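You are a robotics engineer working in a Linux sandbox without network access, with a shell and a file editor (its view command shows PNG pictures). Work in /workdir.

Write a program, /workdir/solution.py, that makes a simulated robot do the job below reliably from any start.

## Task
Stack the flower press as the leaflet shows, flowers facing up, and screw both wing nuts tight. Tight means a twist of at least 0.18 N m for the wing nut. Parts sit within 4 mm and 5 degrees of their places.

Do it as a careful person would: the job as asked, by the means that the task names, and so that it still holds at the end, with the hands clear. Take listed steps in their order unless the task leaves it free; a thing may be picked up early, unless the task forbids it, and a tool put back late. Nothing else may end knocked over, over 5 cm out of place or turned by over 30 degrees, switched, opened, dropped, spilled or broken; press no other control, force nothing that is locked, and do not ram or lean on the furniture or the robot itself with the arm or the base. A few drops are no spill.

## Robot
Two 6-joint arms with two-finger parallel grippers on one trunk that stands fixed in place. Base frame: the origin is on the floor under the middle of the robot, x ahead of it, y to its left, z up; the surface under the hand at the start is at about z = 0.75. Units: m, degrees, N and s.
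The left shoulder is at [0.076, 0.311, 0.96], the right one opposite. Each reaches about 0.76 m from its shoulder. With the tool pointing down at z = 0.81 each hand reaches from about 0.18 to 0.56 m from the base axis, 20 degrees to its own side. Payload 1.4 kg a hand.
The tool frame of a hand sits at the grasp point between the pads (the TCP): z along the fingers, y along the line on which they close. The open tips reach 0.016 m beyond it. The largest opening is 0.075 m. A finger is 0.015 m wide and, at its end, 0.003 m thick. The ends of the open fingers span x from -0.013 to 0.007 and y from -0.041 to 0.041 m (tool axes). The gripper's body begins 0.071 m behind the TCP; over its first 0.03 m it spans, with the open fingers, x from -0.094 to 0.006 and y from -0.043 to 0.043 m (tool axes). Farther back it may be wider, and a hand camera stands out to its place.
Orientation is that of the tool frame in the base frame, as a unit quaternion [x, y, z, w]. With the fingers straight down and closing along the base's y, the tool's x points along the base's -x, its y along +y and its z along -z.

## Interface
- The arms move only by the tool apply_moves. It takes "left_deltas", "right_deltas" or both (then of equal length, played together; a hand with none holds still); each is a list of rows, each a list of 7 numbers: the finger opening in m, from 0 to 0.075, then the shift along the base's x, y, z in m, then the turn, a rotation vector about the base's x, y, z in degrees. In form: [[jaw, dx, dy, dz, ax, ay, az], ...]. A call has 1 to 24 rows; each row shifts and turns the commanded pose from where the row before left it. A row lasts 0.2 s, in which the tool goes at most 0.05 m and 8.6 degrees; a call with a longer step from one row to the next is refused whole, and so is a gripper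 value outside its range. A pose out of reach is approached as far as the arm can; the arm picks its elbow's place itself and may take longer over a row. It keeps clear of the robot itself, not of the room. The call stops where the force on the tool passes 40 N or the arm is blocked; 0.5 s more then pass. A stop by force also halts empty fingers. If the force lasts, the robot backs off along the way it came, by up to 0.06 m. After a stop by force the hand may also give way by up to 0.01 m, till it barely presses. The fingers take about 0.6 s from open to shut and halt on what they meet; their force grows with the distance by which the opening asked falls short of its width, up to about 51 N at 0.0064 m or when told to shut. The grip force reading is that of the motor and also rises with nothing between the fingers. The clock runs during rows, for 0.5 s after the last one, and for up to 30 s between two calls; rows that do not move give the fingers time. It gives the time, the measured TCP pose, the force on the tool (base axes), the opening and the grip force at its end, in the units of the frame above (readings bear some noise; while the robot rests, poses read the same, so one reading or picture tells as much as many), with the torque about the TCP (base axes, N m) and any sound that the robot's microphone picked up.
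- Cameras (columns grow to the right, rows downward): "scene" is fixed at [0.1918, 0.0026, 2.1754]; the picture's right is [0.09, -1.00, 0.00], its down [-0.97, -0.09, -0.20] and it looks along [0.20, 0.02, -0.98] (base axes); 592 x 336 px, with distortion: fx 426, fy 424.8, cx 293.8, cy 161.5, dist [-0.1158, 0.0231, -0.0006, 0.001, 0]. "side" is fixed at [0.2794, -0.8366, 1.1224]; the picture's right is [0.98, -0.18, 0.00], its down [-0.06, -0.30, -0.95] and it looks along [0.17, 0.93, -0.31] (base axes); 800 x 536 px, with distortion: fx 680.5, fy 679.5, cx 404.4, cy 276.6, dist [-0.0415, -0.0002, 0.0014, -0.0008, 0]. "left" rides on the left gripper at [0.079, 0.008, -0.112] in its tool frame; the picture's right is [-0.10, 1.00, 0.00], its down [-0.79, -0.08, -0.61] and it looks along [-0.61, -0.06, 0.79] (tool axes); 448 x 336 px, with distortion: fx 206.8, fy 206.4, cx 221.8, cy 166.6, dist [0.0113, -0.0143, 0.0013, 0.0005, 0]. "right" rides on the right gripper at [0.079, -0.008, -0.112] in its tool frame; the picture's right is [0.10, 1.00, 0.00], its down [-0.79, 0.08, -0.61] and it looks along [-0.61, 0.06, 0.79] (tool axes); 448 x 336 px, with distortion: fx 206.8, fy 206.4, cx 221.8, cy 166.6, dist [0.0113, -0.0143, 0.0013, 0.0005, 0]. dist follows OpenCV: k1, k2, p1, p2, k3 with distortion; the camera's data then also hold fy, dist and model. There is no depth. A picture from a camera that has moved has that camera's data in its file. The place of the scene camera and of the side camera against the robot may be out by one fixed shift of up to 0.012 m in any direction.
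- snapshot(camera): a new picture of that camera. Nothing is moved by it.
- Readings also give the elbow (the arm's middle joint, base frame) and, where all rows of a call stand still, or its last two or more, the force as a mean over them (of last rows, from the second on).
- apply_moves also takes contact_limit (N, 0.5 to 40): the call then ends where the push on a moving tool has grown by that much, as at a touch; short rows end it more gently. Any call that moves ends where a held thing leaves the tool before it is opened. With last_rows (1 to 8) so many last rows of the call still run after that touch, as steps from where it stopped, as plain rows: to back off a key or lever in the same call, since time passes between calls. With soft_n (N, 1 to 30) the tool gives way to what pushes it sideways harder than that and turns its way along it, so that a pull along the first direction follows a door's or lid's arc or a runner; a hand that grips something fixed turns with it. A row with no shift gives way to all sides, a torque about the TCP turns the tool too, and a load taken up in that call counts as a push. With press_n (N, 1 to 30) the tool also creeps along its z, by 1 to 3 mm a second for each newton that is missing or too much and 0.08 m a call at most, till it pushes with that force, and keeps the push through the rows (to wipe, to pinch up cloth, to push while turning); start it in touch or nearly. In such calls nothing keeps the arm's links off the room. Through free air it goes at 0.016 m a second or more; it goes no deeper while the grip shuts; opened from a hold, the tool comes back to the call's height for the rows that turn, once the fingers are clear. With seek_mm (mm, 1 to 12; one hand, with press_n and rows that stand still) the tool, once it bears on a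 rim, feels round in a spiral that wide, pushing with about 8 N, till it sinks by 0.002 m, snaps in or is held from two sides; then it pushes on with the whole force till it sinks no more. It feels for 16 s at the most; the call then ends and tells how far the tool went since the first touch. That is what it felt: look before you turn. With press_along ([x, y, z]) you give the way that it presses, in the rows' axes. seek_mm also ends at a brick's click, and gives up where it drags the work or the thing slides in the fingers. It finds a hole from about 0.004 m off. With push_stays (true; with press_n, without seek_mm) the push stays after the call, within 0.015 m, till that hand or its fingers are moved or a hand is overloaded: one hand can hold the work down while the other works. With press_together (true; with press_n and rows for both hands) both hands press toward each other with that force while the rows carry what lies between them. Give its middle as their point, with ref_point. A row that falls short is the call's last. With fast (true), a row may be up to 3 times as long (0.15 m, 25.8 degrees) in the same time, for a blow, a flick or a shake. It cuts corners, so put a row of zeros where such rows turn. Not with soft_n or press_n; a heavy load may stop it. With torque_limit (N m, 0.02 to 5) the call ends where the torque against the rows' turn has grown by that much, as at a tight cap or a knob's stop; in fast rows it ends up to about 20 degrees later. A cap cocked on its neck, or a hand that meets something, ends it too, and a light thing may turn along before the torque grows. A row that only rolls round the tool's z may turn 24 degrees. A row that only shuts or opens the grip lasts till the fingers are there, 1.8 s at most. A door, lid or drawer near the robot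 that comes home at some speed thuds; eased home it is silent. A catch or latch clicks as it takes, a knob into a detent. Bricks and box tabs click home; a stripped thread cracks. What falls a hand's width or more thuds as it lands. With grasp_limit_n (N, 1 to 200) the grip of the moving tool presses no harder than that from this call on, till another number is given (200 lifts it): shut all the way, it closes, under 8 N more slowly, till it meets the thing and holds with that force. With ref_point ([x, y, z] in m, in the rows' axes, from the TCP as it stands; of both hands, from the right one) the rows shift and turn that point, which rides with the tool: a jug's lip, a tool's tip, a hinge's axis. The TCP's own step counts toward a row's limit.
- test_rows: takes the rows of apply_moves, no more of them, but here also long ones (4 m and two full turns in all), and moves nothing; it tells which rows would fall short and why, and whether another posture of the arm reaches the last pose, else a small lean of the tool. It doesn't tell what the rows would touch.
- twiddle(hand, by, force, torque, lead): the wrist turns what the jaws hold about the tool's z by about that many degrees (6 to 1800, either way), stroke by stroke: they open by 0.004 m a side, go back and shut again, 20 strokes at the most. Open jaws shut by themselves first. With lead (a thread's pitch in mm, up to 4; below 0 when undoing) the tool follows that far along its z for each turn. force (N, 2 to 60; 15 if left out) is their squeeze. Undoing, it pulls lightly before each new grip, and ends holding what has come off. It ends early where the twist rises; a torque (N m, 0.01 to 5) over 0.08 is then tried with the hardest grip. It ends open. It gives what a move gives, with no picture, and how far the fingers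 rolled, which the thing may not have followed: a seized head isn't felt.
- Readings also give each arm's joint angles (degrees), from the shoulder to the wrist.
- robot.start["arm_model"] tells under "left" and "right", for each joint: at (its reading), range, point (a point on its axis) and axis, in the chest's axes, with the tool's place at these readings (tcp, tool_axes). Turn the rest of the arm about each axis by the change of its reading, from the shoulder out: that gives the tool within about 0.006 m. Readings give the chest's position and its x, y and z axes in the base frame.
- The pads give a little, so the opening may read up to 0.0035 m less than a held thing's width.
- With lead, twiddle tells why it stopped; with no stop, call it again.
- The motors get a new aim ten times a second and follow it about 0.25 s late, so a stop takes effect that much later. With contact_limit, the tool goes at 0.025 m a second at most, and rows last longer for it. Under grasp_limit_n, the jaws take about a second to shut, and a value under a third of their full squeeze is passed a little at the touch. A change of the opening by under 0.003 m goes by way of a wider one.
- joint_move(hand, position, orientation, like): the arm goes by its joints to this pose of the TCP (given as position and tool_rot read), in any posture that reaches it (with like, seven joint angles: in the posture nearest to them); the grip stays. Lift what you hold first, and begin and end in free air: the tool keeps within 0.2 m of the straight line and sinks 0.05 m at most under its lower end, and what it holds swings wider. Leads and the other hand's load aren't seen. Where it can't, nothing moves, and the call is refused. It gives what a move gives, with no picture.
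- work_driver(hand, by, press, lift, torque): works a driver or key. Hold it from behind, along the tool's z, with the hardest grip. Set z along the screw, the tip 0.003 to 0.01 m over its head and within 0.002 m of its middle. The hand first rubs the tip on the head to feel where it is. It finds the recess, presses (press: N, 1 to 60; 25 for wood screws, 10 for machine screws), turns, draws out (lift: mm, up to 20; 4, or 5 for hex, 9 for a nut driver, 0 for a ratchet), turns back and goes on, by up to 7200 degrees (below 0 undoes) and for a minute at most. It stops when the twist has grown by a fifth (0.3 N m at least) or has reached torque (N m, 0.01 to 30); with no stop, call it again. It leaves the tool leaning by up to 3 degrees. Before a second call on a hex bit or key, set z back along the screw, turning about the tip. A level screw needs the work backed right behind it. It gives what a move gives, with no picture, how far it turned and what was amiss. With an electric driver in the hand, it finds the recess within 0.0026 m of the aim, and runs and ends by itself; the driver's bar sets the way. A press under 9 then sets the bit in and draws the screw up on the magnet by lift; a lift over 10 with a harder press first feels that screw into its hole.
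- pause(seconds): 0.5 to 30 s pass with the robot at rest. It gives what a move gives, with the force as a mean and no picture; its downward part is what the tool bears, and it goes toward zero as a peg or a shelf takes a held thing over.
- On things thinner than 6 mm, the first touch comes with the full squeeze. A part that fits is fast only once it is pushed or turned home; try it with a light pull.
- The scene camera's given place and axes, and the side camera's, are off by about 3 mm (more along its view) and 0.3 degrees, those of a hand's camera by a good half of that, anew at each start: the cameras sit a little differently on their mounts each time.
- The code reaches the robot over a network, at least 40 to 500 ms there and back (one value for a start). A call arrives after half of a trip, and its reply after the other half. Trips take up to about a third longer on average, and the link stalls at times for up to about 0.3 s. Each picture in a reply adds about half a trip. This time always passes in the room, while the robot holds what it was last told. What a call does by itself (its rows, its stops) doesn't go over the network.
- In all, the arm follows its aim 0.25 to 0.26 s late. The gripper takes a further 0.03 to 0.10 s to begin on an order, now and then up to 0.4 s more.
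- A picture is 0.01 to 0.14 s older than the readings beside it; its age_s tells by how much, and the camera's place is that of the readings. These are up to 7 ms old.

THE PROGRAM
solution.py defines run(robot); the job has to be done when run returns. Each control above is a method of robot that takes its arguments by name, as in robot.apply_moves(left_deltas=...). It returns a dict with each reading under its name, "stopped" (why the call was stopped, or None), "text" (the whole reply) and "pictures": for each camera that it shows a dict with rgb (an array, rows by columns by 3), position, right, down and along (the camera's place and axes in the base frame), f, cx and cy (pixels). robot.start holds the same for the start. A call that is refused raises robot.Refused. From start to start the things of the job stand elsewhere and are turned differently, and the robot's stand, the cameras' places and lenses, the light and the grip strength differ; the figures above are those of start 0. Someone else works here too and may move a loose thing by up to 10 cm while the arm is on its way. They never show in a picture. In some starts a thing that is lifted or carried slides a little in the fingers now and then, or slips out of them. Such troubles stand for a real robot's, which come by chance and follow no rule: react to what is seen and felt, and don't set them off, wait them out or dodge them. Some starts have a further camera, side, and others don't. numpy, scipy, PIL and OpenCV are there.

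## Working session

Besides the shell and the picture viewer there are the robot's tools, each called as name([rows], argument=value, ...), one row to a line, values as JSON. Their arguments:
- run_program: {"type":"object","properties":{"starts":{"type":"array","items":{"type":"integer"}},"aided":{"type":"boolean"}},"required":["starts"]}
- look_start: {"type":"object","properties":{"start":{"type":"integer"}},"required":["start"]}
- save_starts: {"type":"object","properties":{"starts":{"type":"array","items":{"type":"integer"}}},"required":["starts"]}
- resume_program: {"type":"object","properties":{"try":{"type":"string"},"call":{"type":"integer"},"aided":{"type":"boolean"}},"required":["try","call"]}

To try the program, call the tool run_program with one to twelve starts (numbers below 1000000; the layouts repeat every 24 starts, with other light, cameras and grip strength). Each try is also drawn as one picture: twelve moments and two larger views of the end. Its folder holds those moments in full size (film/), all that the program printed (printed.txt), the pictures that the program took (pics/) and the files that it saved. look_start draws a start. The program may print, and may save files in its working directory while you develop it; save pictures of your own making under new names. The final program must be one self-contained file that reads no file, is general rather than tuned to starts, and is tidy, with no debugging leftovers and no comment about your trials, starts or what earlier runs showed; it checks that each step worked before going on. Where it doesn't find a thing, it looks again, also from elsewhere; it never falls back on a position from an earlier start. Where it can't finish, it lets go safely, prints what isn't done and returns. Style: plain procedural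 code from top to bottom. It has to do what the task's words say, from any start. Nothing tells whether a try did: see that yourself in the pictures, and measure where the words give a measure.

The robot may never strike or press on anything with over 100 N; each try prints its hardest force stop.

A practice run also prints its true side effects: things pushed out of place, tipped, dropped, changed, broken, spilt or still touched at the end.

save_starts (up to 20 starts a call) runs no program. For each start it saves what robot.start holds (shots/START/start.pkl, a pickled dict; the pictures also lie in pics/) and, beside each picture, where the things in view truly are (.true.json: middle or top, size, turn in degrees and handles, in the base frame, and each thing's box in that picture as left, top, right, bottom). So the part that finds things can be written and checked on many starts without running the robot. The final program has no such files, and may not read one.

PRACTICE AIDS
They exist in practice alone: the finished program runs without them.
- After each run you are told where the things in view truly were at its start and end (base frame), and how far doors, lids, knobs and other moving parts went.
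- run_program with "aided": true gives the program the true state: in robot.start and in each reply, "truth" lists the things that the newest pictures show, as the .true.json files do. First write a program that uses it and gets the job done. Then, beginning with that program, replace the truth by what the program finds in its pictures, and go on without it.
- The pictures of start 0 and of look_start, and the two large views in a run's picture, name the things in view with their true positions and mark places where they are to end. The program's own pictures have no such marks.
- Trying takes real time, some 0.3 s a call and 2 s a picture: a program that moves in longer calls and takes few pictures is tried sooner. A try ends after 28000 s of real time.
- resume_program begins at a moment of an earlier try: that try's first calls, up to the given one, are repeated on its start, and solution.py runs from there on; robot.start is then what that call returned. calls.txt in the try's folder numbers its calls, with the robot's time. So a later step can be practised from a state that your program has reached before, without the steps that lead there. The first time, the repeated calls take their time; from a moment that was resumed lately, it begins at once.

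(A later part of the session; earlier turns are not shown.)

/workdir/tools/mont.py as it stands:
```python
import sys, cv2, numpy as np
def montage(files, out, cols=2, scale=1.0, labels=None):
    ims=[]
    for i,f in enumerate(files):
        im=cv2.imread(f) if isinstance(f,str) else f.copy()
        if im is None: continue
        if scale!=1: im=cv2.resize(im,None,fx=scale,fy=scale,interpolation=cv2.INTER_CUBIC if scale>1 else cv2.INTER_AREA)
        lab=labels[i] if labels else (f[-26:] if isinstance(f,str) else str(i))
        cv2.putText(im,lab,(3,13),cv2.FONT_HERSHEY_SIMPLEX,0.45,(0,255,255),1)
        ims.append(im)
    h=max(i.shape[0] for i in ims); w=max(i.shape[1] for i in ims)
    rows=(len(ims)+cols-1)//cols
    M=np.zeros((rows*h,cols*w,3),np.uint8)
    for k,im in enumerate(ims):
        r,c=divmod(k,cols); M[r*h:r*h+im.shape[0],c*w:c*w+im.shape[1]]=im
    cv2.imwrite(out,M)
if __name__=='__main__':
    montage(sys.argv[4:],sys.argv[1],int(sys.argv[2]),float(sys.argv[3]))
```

View /workdir/view/a.png

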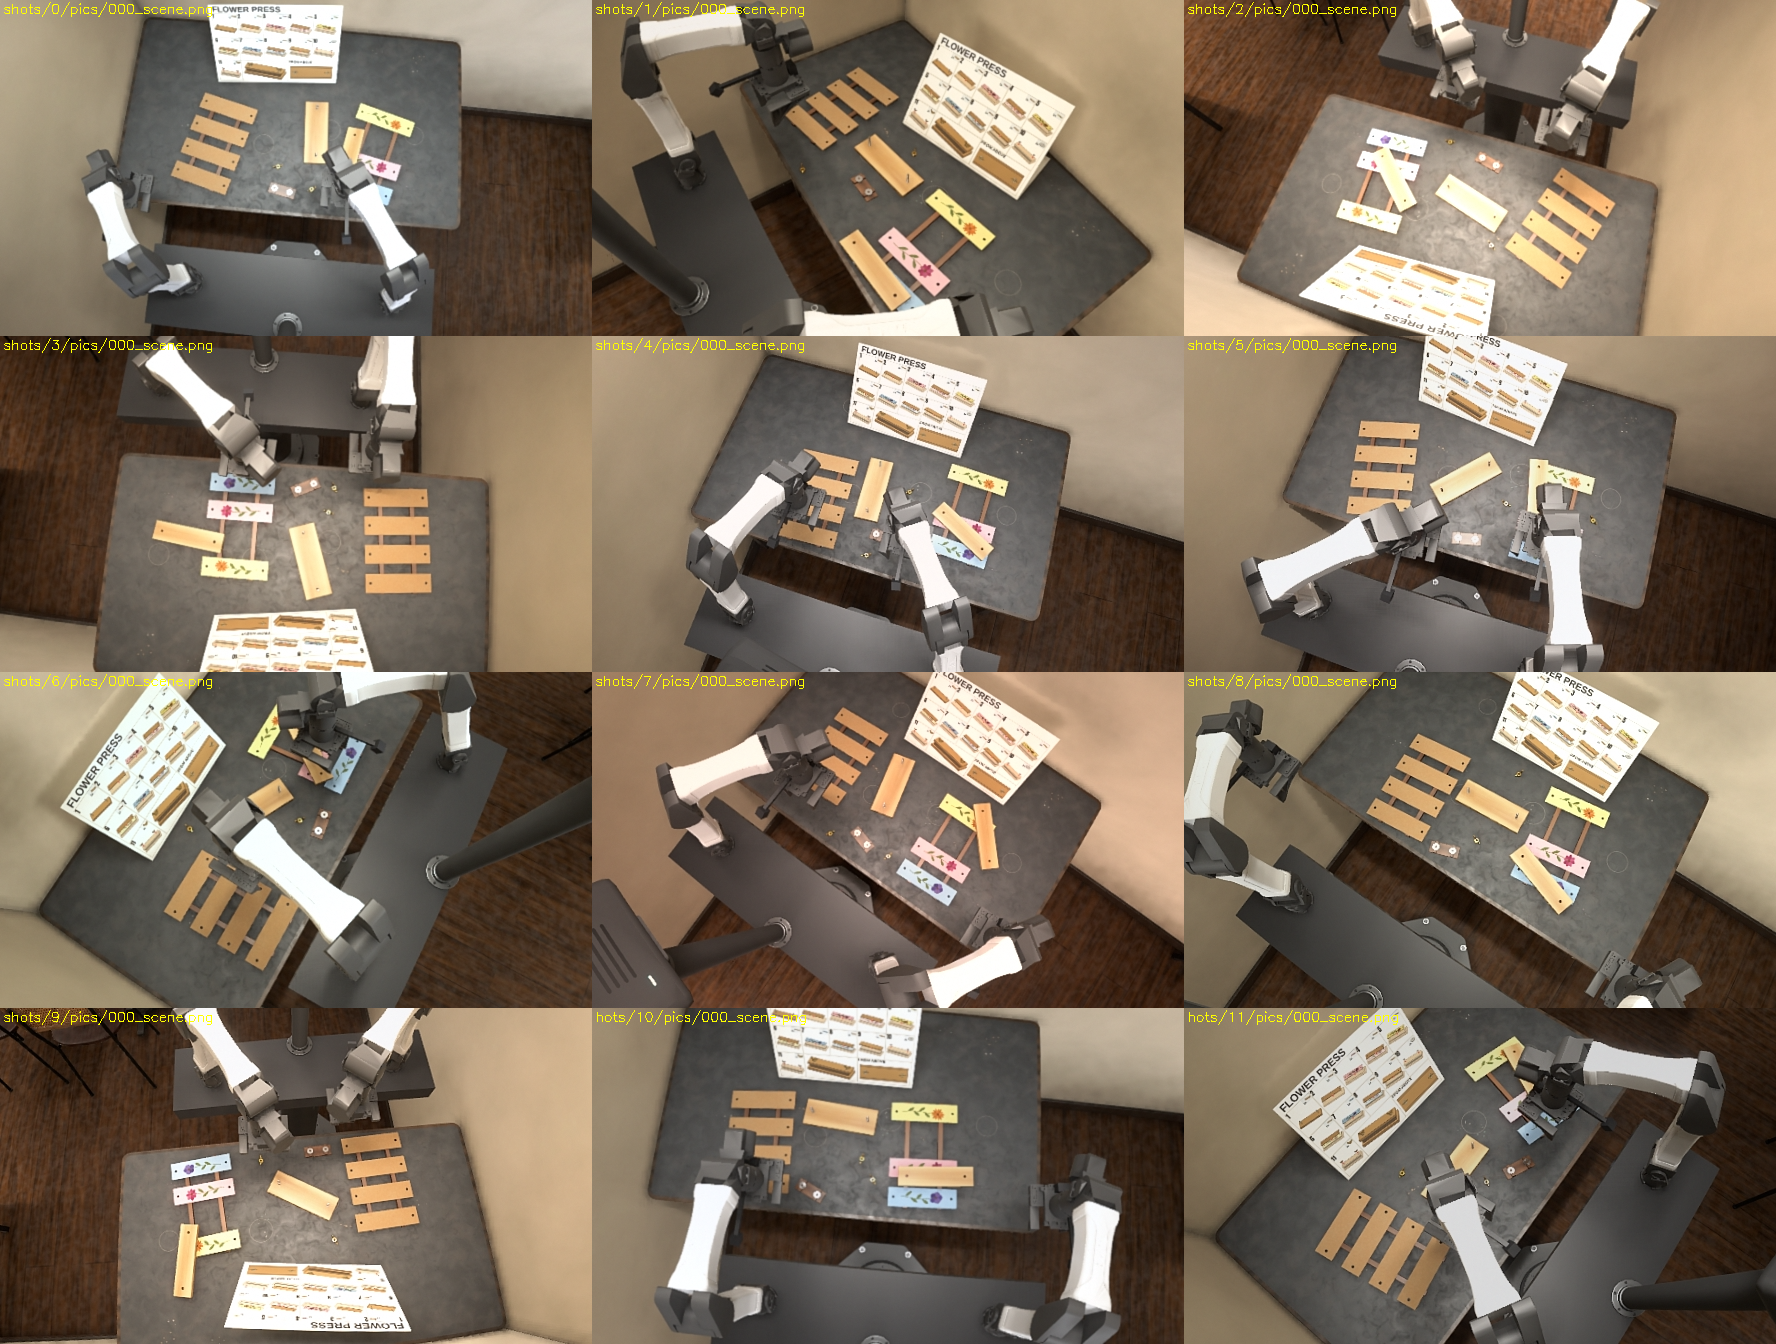

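```bash
cd /workdir; python3 tools/mont.py view/a.png 3 1 $(for i in 12 13 14 15 16 17 18 19 20 21 22 23; do echo shots/$i/pics/000_scene.png; done)
python3 tools/mont.py view/b.png 2 1 $(for i in 1 2 3 4 5 6; do echo shots/$i/pics/000_side.png; done)
python3 - <<'EOF'
import json,glob,pickle
import numpy as np
for s in range(40):
    th={}
    for f in glob.glob(f'shots/{s}/pics/*.true.json'):
        for t in json.load(open(f))['things']:
            th[(t['name'],tuple(t['centre']))]=t
    d=pickle.load(open(f'shots/{s}/start.pkl','rb'))
    def g(n): return [(t['centre'][:2],t['yaw'],t['tilt']) for k,t in th.items() if k[0]==n]
    print(s,'base',g('press base'),'board',g('press board'),'rests',g('drying rest'),'nuts',[x[0] for x in g('wing nut')],'wr',g('washer rest'), list(d['pictures']), d['pictures']['scene']['rgb'].shape, np.round(d['pictures']['scene']['position'],2), d['pictures']['scene']['f'], d['pictures']['left']['f'],d['pictures']['left']['rgb'].shape)
EOF
```

```text
0 base [([0.591, -0.039], -177.0, 0)] board [([0.508, -0.157], -10.0, 15)] rests [([0.531, -0.24], -105.0, 0), ([0.524, 0.306], -104.0, 0)] nuts [[0.46, 0.082], [0.392, -0.039]] wr [([0.379, 0.06], -101.0, 0)] ['scene', 'right', 'left', 'side'] (336, 592, 3) [0.19 0.   2.18] 426.0 206.8 (336, 448, 3)
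1 base [([0.554, 0.125], -83.0, 0)] board [([0.351, -0.128], 94.0, 0)] rests [([0.49, -0.151], -80.0, 0), ([0.552, 0.399], -79.0, 0)] nuts [[0.336, 0.244], [0.641, 0.119]] wr [([0.456, 0.098], -89.0, 0)] ['scene', 'right', 'left', 'side'] (336, 592, 3) [ 0.17 -0.47  1.75] 418.8 206.8 (336, 448, 3)
2 base [([0.54, 0.025], -106.0, 0)] board [([0.541, -0.233], -133.0, 2)] rests [([0.526, 0.31], -110.0, 0), ([0.548, -0.269], -87.0, 0)] nuts [[0.361, -0.105], [0.647, 0.122]] wr [([0.393, 0.039], -104.0, 0)] ['scene', 'right', 'left', 'side'] (336, 592, 3) [0.8  0.13 1.78] 338.6 206.8 (336, 448, 3)
3 base [([0.547, 0.184], 18.0, 0)] board [([0.503, -0.191], 83.0, 3)] rests [([0.457, -0.04], -90.0, 0), ([0.466, 0.445], -86.0, 0)] nuts [[0.318, 0.244], [0.396, 0.23]] wr [([0.321, 0.156], -64.0, 0)] ['scene', 'right', 'left', 'side'] (336, 592, 3) [0.56 0.13 1.88] 367.9 206.8 (336, 448, 3)
4 base [([0.57, 0.068], 3.0, 0)] board [([0.512, -0.25], -119.0, 0)] rests [([0.487, 0.24], -87.0, 0), ([0.576, -0.253], -92.0, 0)] nuts [[0.597, -0.048], [0.348, 0.024]] wr [([0.422, -0.012], -92.0, 0)] ['scene', 'right', 'left', 'side'] (336, 592, 3) [ 0.1  -0.11  2.1 ] 426.0 206.8 (336, 448, 3)
5 base [([0.541, 0.031], 137.0, 0)] board [([0.557, -0.197], 12.0, 0)] rests [([0.503, -0.263], -90.0, 0), ([0.499, 0.296], -77.0, 0)] nuts [[0.5, -0.113], [0.526, -0.389]] wr [([0.358, -0.027], -78.0, 0)] ['scene', 'right', 'left', 'side'] (336, 592, 3) [ 0.23 -0.1   1.86] 362.9 206.8 (336, 448, 3)
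6 base [([0.489, 0.057], -117.0, 0)] board [([0.437, -0.179], -37.0, 1)] rests [([0.452, -0.195], -87.0, 0), ([0.397, 0.341], -89.0, 0)] nuts [[0.625, 0.206], [0.356, 0.027]] wr [([0.298, 0.004], -81.0, 0)] ['scene', 'right', 'left', 'side'] (336, 592, 3) [0.21 0.32 1.77] 368.8 206.8 (336, 448, 3)
7 base [([0.553, 0.0], 14.0, 0)] board [([0.585, -0.356], -139.0, 7)] rests [([0.535, 0.218], -88.0, 0), ([0.474, -0.275], -87.0, 0)] nuts [[0.291, 0.075], [0.341, -0.128]] wr [([0.337, -0.024], -106.0, 0)] ['scene', 'right', 'left', 'side'] (336, 592, 3) [ 0.23 -0.2   1.87] 339.4 206.8 (336, 448, 3)
8 base [([0.604, 0.035], -87.0, 0)] board [([0.487, -0.209], -109.0, 0)] rests [([0.537, 0.263], -85.0, 0)] nuts [[0.745, 0.022], [0.485, 0.014]] wr [] ['scene', 'right', 'left', 'side'] (336, 592, 3) [ 0.22 -0.15  1.85] 376.5 206.8 (336, 448, 3)
9 base [([0.459, -0.041], -121.0, 0)] board [([0.63, -0.421], -8.0, 10)] rests [([0.434, 0.213], -88.0, 0), ([0.46, -0.357], -85.0, 0)] nuts [[0.327, -0.167], [0.611, 0.042]] wr [([0.311, 0.025], -89.0, 0)] ['scene', 'right', 'left', 'side'] (336, 592, 3) [ 0.7  -0.09  1.8 ] 332.9 206.8 (336, 448, 3)
10 base [([0.6, 0.167], -95.0, 0)] board [([0.44, -0.132], 94.0, 0)] rests [([0.506, 0.405], -87.0, 0), ([0.505, -0.092], -88.0, 0)] nuts [[0.417, 0.052], [0.476, 0.09]] wr [([0.369, 0.233], -116.0, 0)] ['scene', 'right', 'left', 'side'] (336, 592, 3) [0.24 0.01 1.9 ] 390.6 206.8 (336, 448, 3)
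11 base [([0.505, -0.027], 92.0, 0)] board [([0.521, -0.403], -29.0, 0)] rests [([0.508, -0.358], -106.0, 0), ([0.529, 0.258], -81.0, 0)] nuts [[0.623, 0.067], [0.416, -0.055]] wr [([0.37, -0.146], -114.0, 0)] ['scene', 'right', 'left', 'side'] (336, 592, 3) [0.23 0.22 1.85] 410.9 206.8 (336, 448, 3)
12 base [([0.514, 0.024], -126.0, 0)] board [([0.607, -0.267], -7.0, 1)] rests [([0.5, -0.238], -81.0, 0), ([0.51, 0.355], -95.0, 0)] nuts [[0.679, -0.012], [0.626, 0.173]] wr [([0.357, 0.011], -64.0, 0)] ['scene', 'right', 'left', 'side'] (336, 592, 3) [ 0.14 -0.11  1.8 ] 383.6 206.8 (336, 448, 3)
13 base [([0.634, -0.024], -79.0, 0)] board [([0.532, -0.368], 56.0, 7)] rests [([0.57, 0.243], -81.0, 0)] nuts [[0.516, -0.087], [0.498, -0.147]] wr [([0.433, 0.007], -117.0, 0)] ['scene', 'right', 'left', 'side'] (336, 592, 3) [0.31 0.02 1.89] 396.3 206.8 (336, 448, 3)
14 base [([0.589, -0.072], -172.0, 0)] board [([0.498, -0.387], -18.0, 0)] rests [([0.576, 0.191], -111.0, 0), ([0.594, -0.352], -106.0, 0)] nuts [[0.648, -0.186], [0.38, -0.121]] wr [([0.414, 0.0], -101.0, 0)] ['scene', 'right', 'left', 'side'] (336, 592, 3) [0.62 0.01 1.84] 382.5 206.8 (336, 448, 3)
15 base [([0.551, 0.012], -7.0, 0)] board [([0.582, -0.277], 11.0, 10)] rests [([0.517, 0.255], -73.0, 0), ([0.513, -0.36], -92.0, 0)] nuts [[0.389, -0.092], [0.677, -0.09]] wr [([0.472, -0.157], -101.0, 0)] ['scene', 'right', 'left', 'side'] (336, 592, 3) [0.28 0.09 1.89] 426.0 206.8 (336, 448, 3)
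16 base [([0.537, 0.145], 72.0, 0)] board [([0.643, -0.239], 80.0, 6)] rests [([0.479, 0.409], -97.0, 0), ([0.542, -0.154], -91.0, 0)] nuts [[0.377, 0.014], [0.358, 0.062]] wr [([0.335, 0.144], -68.0, 0)] ['scene', 'right', 'left', 'side'] (336, 592, 3) [0.11 0.19 1.85] 379.9 206.8 (336, 448, 3)
17 base [([0.437, -0.04], 42.0, 0)] board [([0.477, -0.378], -95.0, 5)] rests [([0.398, -0.298], -84.0, 0), ([0.405, 0.264], -99.0, 0)] nuts [[0.24, 0.045], [0.6, -0.236]] wr [([0.247, -0.048], -103.0, 0)] ['scene', 'right', 'left', 'side'] (336, 592, 3) [0.69 0.05 1.79] 348.5 206.8 (336, 448, 3)
18 base [([0.569, 0.076], -78.0, 0)] board [([0.401, -0.008], -50.0, 0)] rests [([0.423, -0.192], -94.0, 0), ([0.429, 0.375], -88.0, 0)] nuts [[0.242, 0.072], [0.426, 0.184]] wr [([0.274, 0.178], -83.0, 0)] ['scene', 'right', 'left', 'side'] (336, 592, 3) [0.2  0.25 1.84] 372.8 206.8 (336, 448, 3)
19 base [([0.509, 0.076], -51.0, 0)] board [([0.497, -0.168], 30.0, 8)] rests [([0.461, 0.323], -86.0, 0), ([0.445, -0.26], -83.0, 0)] nuts [[0.323, 0.17], [0.351, -0.106]] wr [([0.35, 0.056], -55.0, 0)] ['scene', 'right', 'left', 'side'] (336, 592, 3) [0.6  0.05 1.85] 383.0 206.8 (336, 448, 3)
20 base [([0.595, 0.031], -18.0, 0)] board [([0.59, -0.218], 133.0, 2)] rests [([0.5, -0.162], -92.0, 0), ([0.553, 0.402], -108.0, 0)] nuts [[0.385, -0.011], [0.466, 0.249]] wr [([0.416, 0.132], -91.0, 0)] ['scene', 'right', 'left', 'side'] (336, 592, 3) [0.31 0.39 1.8 ] 334.6 206.8 (336, 448, 3)
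21 base [([0.588, 0.073], 0.0, 0)] board [([0.52, -0.257], 74.0, 0)] rests [([0.502, 0.304], -85.0, 0), ([0.58, -0.202], -83.0, 0)] nuts [[0.616, 0.152], [0.4, 0.124]] wr [([0.35, -0.025], -99.0, 0)] ['scene', 'right', 'left', 'side'] (336, 592, 3) [0.5  0.09 1.85] 313.0 206.8 (336, 448, 3)
22 base [([0.497, 0.147], -85.0, 0)] board [([0.606, -0.153], 58.0, 0)] rests [([0.47, -0.166], -80.0, 0), ([0.536, 0.441], -92.0, 0)] nuts [[0.393, 0.133]] wr [] ['scene', 'right', 'left', 'side'] (336, 592, 3) [0.47 0.13 1.94] 396.2 206.8 (336, 448, 3)
23 base [([0.547, 0.144], -62.0, 0)] board [([0.578, -0.202], 67.0, 2)] rests [([0.488, 0.46], -101.0, 0), ([0.507, -0.154], -100.0, 0)] nuts [[0.385, 0.261], [0.392, 0.127]] wr [([0.304, 0.104], -69.0, 0)] ['scene', 'right', 'left', 'side'] (336, 592, 3) [0.07 0.26 1.87] 409.5 206.8 (336, 448, 3)
24 base [([0.591, -0.039], -177.0, 0)] board [([0.508, -0.157], -10.0, 15)] rests [([0.524, 0.306], -104.0, 0), ([0.531, -0.24], -105.0, 0)] nuts [[0.46, 0.082], [0.392, -0.039]] wr [([0.379, 0.06], -101.0, 0)] ['scene', 'right', 'left', 'side'] (336, 592, 3) [0.16 0.04 2.18] 426.0 206.8 (336, 448, 3)
25 base [([0.554, 0.125], -83.0, 0)] board [([0.351, -0.128], 94.0, 0)] rests [([0.49, -0.151], -80.0, 0), ([0.552, 0.399], -79.0, 0)] nuts [[0.336, 0.244], [0.641, 0.119]] wr [([0.456, 0.098], -89.0, 0)] ['scene', 'right', 'left', 'side'] (336, 592, 3) [ 0.4  -0.78  1.24] 400.1 206.8 (336, 448, 3)
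26 base [([0.54, 0.025], -106.0, 0)] board [([0.541, -0.233], -133.0, 2)] rests [([0.526, 0.31], -110.0, 0), ([0.548, -0.269], -87.0, 0)] nuts [[0.361, -0.105], [0.647, 0.122]] wr [([0.393, 0.039], -104.0, 0)] ['scene', 'right', 'left', 'side'] (336, 592, 3) [ 0.6  -0.02  1.84] 343.0 206.8 (336, 448, 3)
27 base [([0.547, 0.184], 18.0, 0)] board [([0.503, -0.191], 83.0, 3)] rests [([0.466, 0.445], -86.0, 0), ([0.457, -0.04], -90.0, 0)] nuts [[0.318, 0.244], [0.396, 0.23]] wr [([0.321, 0.156], -64.0, 0)] ['scene', 'right', 'left', 'side'] (336, 592, 3) [0.81 0.44 2.13] 402.1 206.8 (336, 448, 3)
28 base [([0.57, 0.068], 3.0, 0)] board [([0.512, -0.25], -119.0, 0)] rests [([0.487, 0.24], -87.0, 0), ([0.576, -0.253], -92.0, 0)] nuts [[0.597, -0.048], [0.348, 0.024]] wr [([0.422, -0.012], -92.0, 0)] ['scene', 'right', 'left', 'side'] (336, 592, 3) [ 0.29 -0.3   1.78] 370.9 206.8 (336, 448, 3)
29 base [([0.541, 0.031], 137.0, 0)] board [([0.557, -0.197], 12.0, 0)] rests [([0.503, -0.263], -90.0, 0), ([0.499, 0.296], -77.0, 0)] nuts [[0.5, -0.113], [0.526, -0.389]] wr [([0.358, -0.027], -78.0, 0)] ['scene', 'right', 'left', 'side'] (336, 592, 3) [0.25 0.14 1.85] 365.5 206.8 (336, 448, 3)
30 base [([0.489, 0.057], -117.0, 0)] board [([0.437, -0.179], -37.0, 1)] rests [([0.452, -0.195], -87.0, 0), ([0.397, 0.341], -89.0, 0)] nuts [[0.625, 0.206], [0.356, 0.027]] wr [([0.298, 0.004], -81.0, 0)] ['scene', 'right', 'left', 'side'] (336, 592, 3) [0.01 0.38 2.08] 426.0 206.8 (336, 448, 3)
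31 base [([0.553, 0.0], 14.0, 0)] board [([0.585, -0.356], -139.0, 7)] rests [([0.535, 0.218], -88.0, 0), ([0.474, -0.275], -87.0, 0)] nuts [[0.291, 0.075], [0.341, -0.128]] wr [([0.337, -0.024], -106.0, 0)] ['scene', 'right', 'left', 'side'] (336, 592, 3) [0.25 0.02 1.88] 359.5 206.8 (336, 448, 3)
32 base [([0.604, 0.035], -87.0, 0)] board [([0.487, -0.209], -109.0, 0)] rests [([0.537, 0.263], -85.0, 0)] nuts [[0.745, 0.022], [0.485, 0.014]] wr [] ['scene', 'right', 'left', 'side'] (336, 592, 3) [ 0.35 -0.15  1.87] 374.5 206.8 (336, 448, 3)
33 base [([0.459, -0.041], -121.0, 0)] board [([0.63, -0.421], -8.0, 10)] rests [([0.434, 0.213], -88.0, 0), ([0.46, -0.357], -85.0, 0)] nuts [[0.327, -0.167], [0.611, 0.042]] wr [([0.311, 0.025], -89.0, 0)] ['scene', 'right', 'left', 'side'] (336, 592, 3) [ 0.6  -0.05  1.83] 350.6 206.8 (336, 448, 3)
34 base [([0.6, 0.167], -95.0, 0)] board [([0.44, -0.132], 94.0, 0)] rests [([0.506, 0.405], -87.0, 0), ([0.505, -0.092], -88.0, 0)] nuts [[0.417, 0.052], [0.476, 0.09]] wr [([0.369, 0.233], -116.0, 0)] ['scene', 'right', 'left', 'side'] (336, 592, 3) [-0.03  0.18  2.18] 426.0 206.8 (336, 448, 3)
35 base [([0.505, -0.027], 92.0, 0)] board [([0.521, -0.403], -29.0, 0)] rests [([0.508, -0.358], -106.0, 0), ([0.529, 0.258], -81.0, 0)] nuts [[0.623, 0.067], [0.416, -0.055]] wr [([0.37, -0.146], -114.0, 0)] ['scene', 'right', 'left', 'side'] (336, 592, 3) [ 0.55 -0.01  2.26] 419.5 206.8 (336, 448, 3)
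36 base [([0.514, 0.024], -126.0, 0)] board [([0.607, -0.267], -7.0, 1)] rests [([0.5, -0.238], -81.0, 0), ([0.51, 0.355], -95.0, 0)] nuts [[0.679, -0.012], [0.626, 0.173]] wr [([0.357, 0.011], -64.0, 0)] ['scene', 'right', 'left', 'side'] (336, 592, 3) [0.24 0.37 1.79] 375.4 206.8 (336, 448, 3)
37 base [([0.634, -0.024], -79.0, 0)] board [([0.532, -0.368], 56.0, 7)] rests [([0.57, 0.243], -81.0, 0)] nuts [[0.516, -0.087], [0.498, -0.147]] wr [([0.433, 0.007], -117.0, 0)] ['scene', 'right', 'left', 'side'] (336, 592, 3) [0.31 0.13 1.84] 361.7 206.8 (336, 448, 3)
38 base [([0.589, -0.072], -172.0, 0)] board [([0.498, -0.387], -18.0, 0)] rests [([0.594, -0.352], -106.0, 0), ([0.576, 0.191], -111.0, 0)] nuts [[0.648, -0.186], [0.38, -0.121]] wr [([0.414, 0.0], -101.0, 0)] ['scene', 'right', 'left', 'side'] (336, 592, 3) [0.28 0.18 1.85] 357.3 206.8 (336, 448, 3)
39 base [([0.551, 0.012], -7.0, 0)] board [([0.582, -0.277], 11.0, 10)] rests [([0.513, -0.36], -92.0, 0), ([0.517, 0.255], -73.0, 0)] nuts [[0.389, -0.092], [0.677, -0.09]] wr [] ['scene', 'right', 'left', 'side'] (336, 592, 3) [0.27 0.04 1.88] 359.5 206.8 (336, 448, 3)
```

View /workdir/view/a.png

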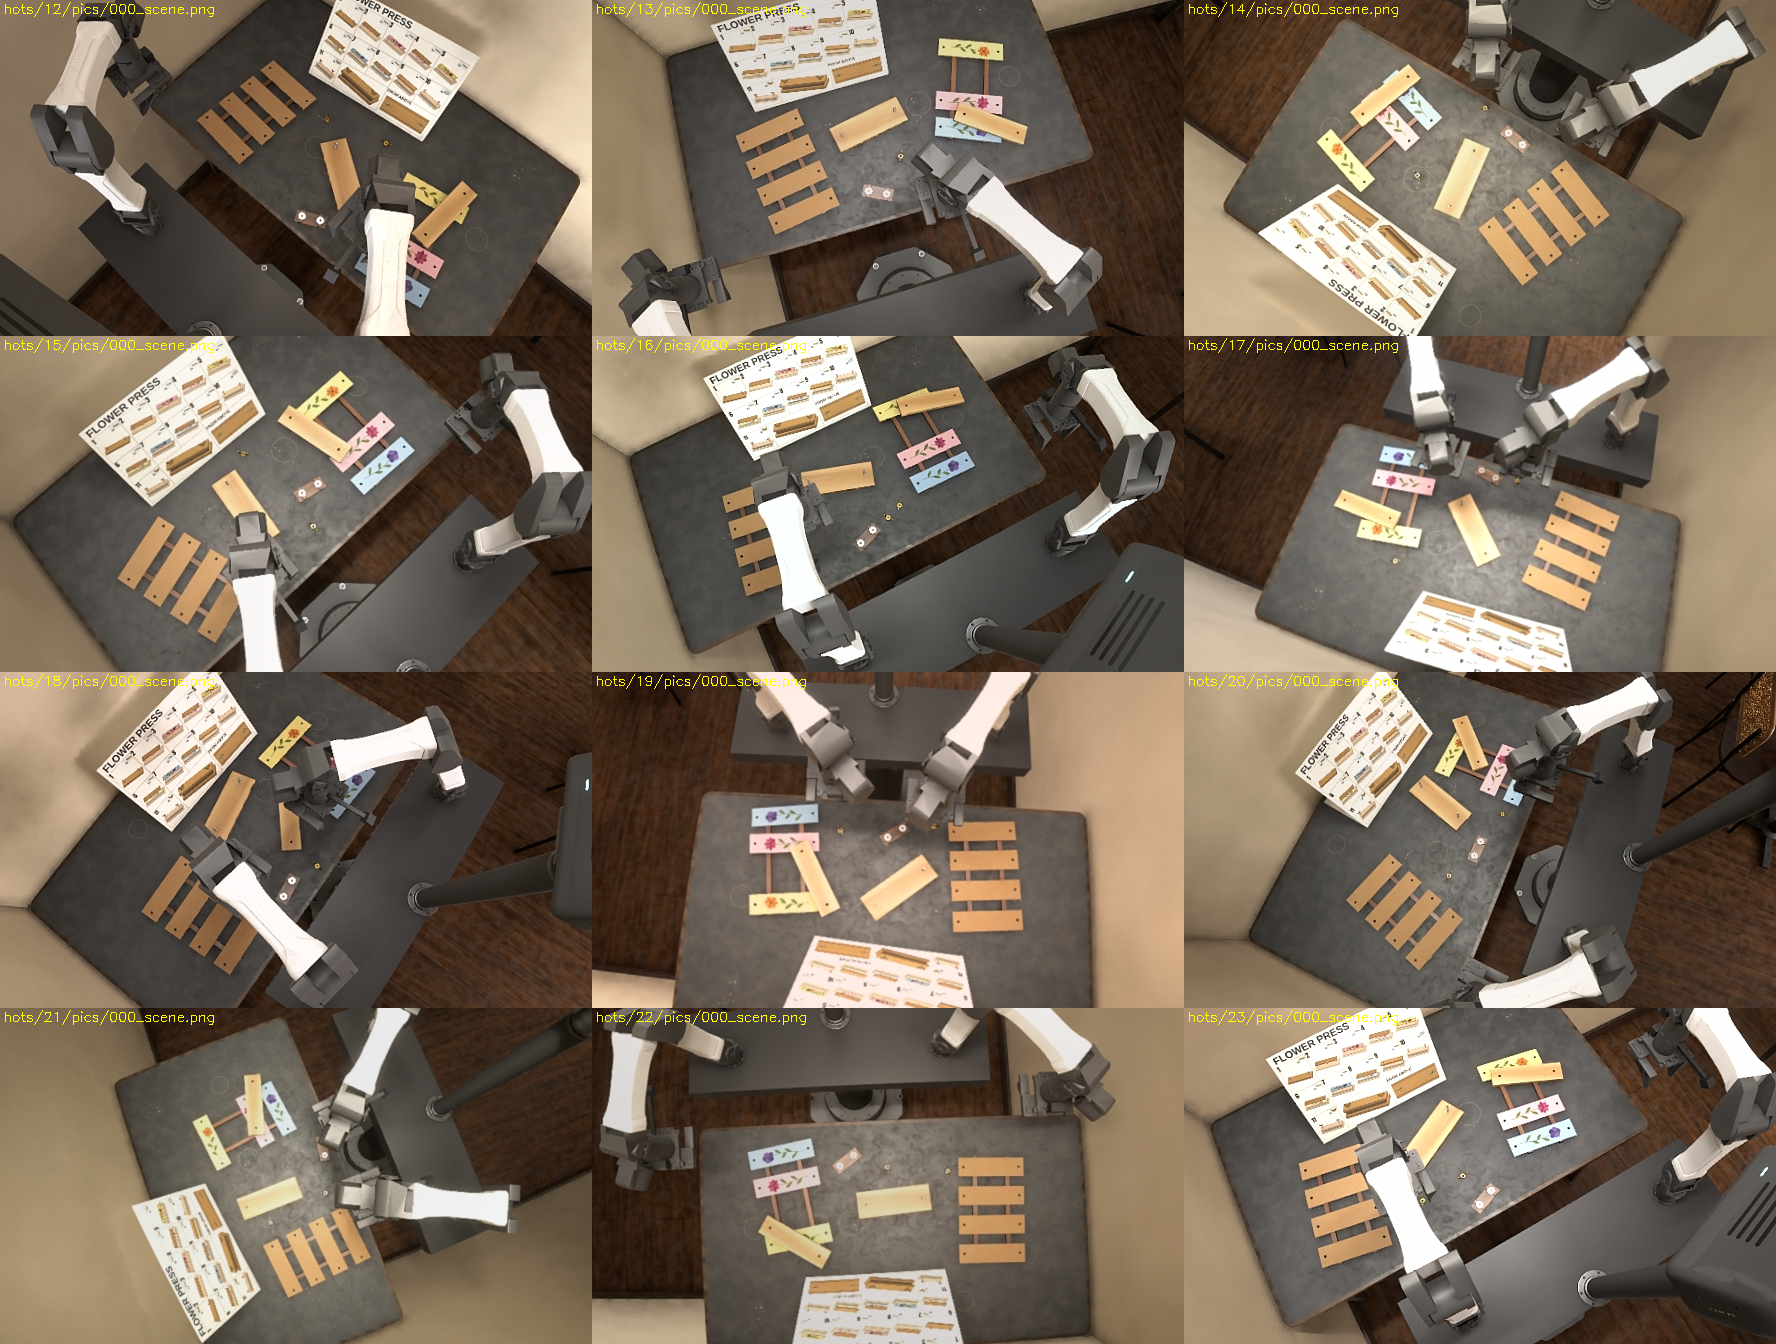

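View /workdir/view/b.png

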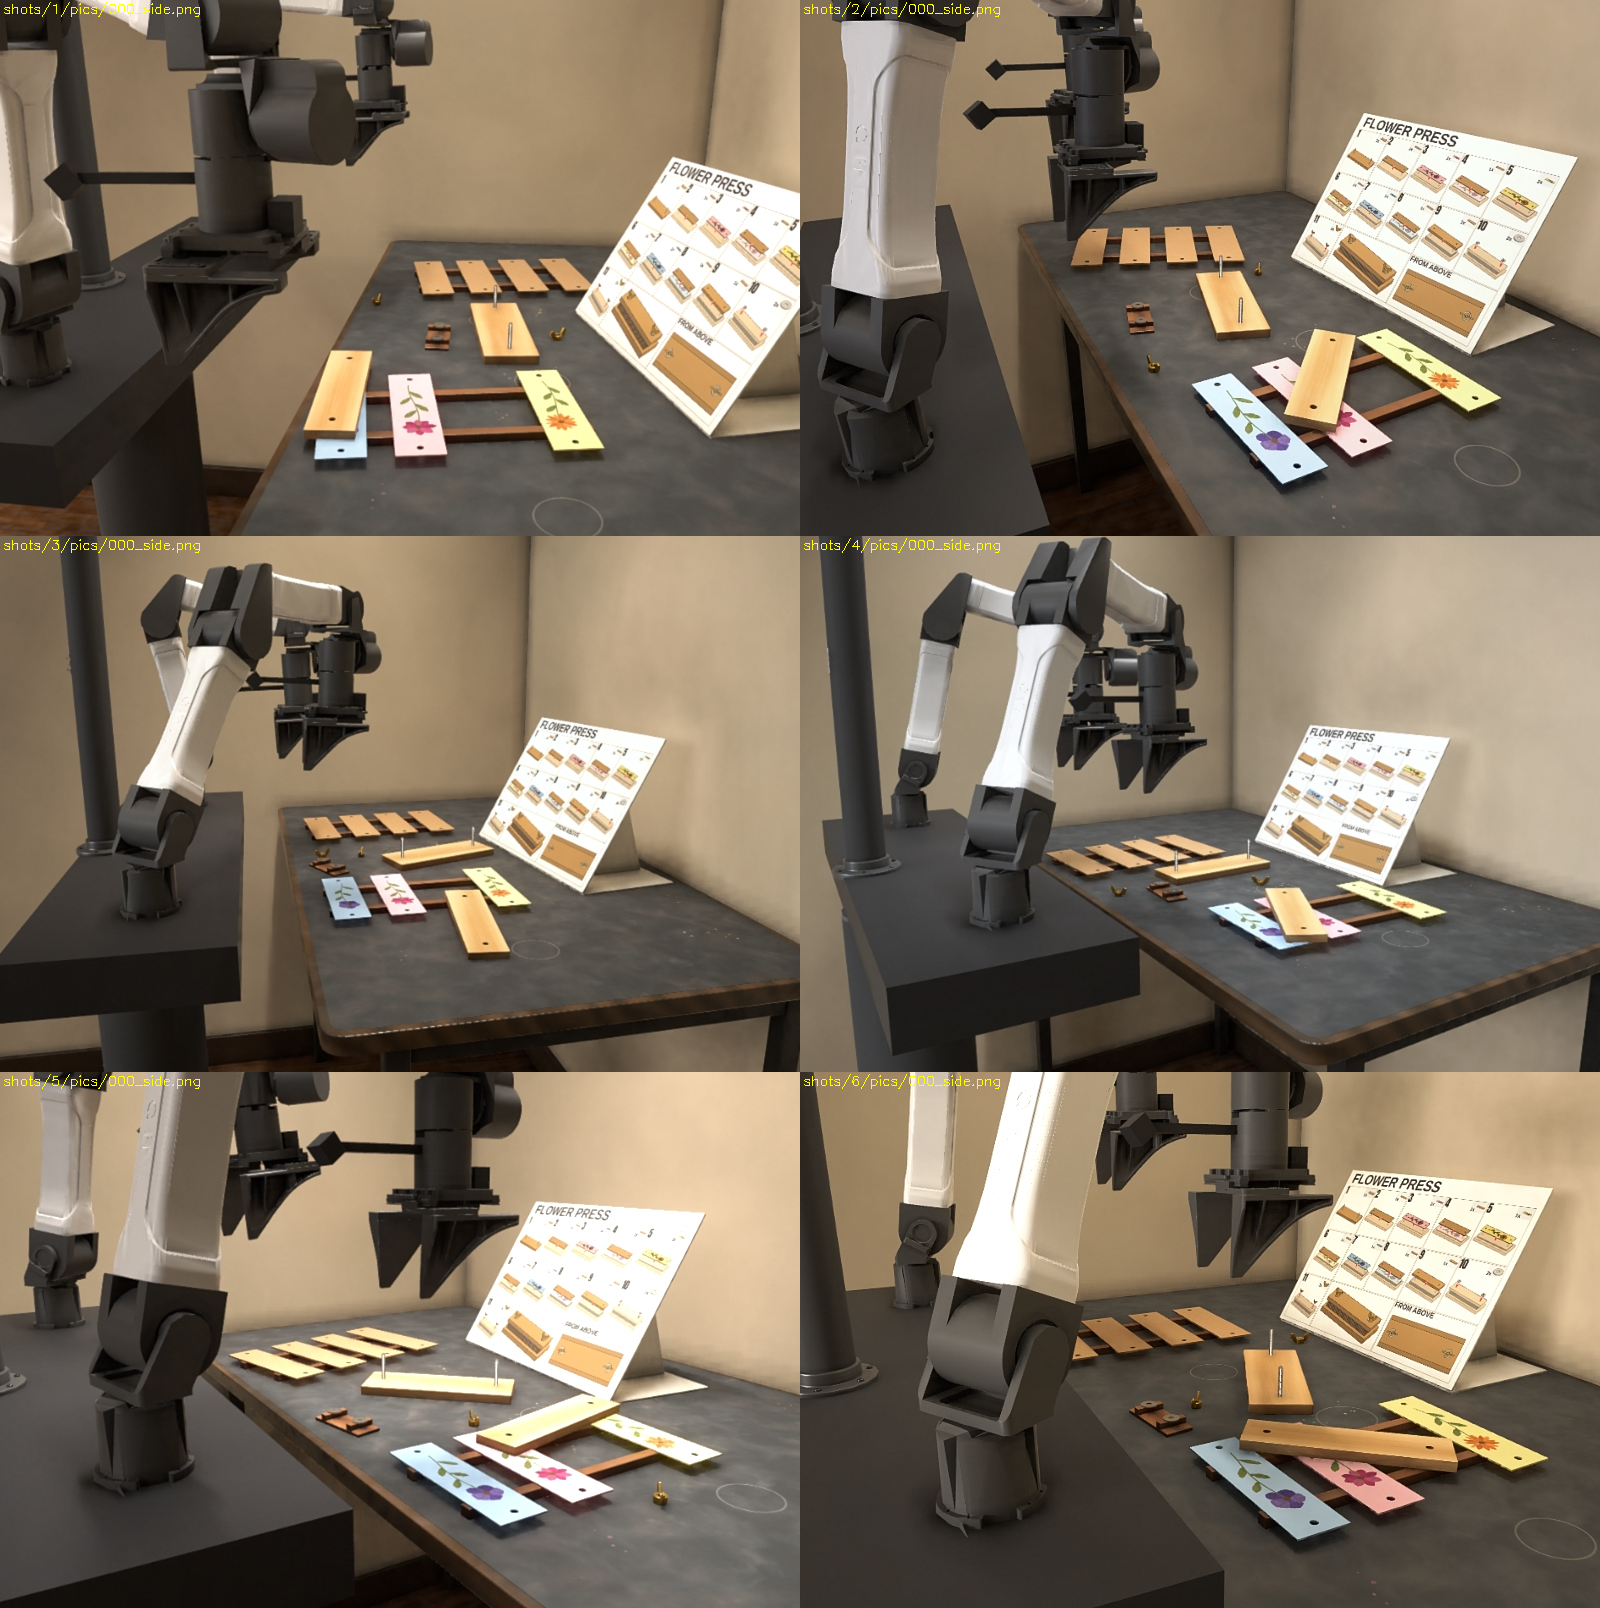

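```bash
cd /workdir; python3 - <<'EOF'
import cv2,numpy as np
im=cv2.imread('shots/2/pics/000_side.png')
src=np.float32([[564,113],[777,157],[673,353],[491,262]])
H=cv2.getPerspectiveTransform(src,np.float32([[0,0],[1200,0],[1200,900],[0,900]]))
a=cv2.warpPerspective(im,H,(1200,900),flags=cv2.INTER_CUBIC)
cv2.imwrite('view/a.png',a)
EOF
python3 tools/mont.py view/b.png 4 1 $(for i in 1 2 3 4 5 6; do echo shots/$i/pics/000_left.png shots/$i/pics/000_right.png; done)
```

```text
(no output)
```

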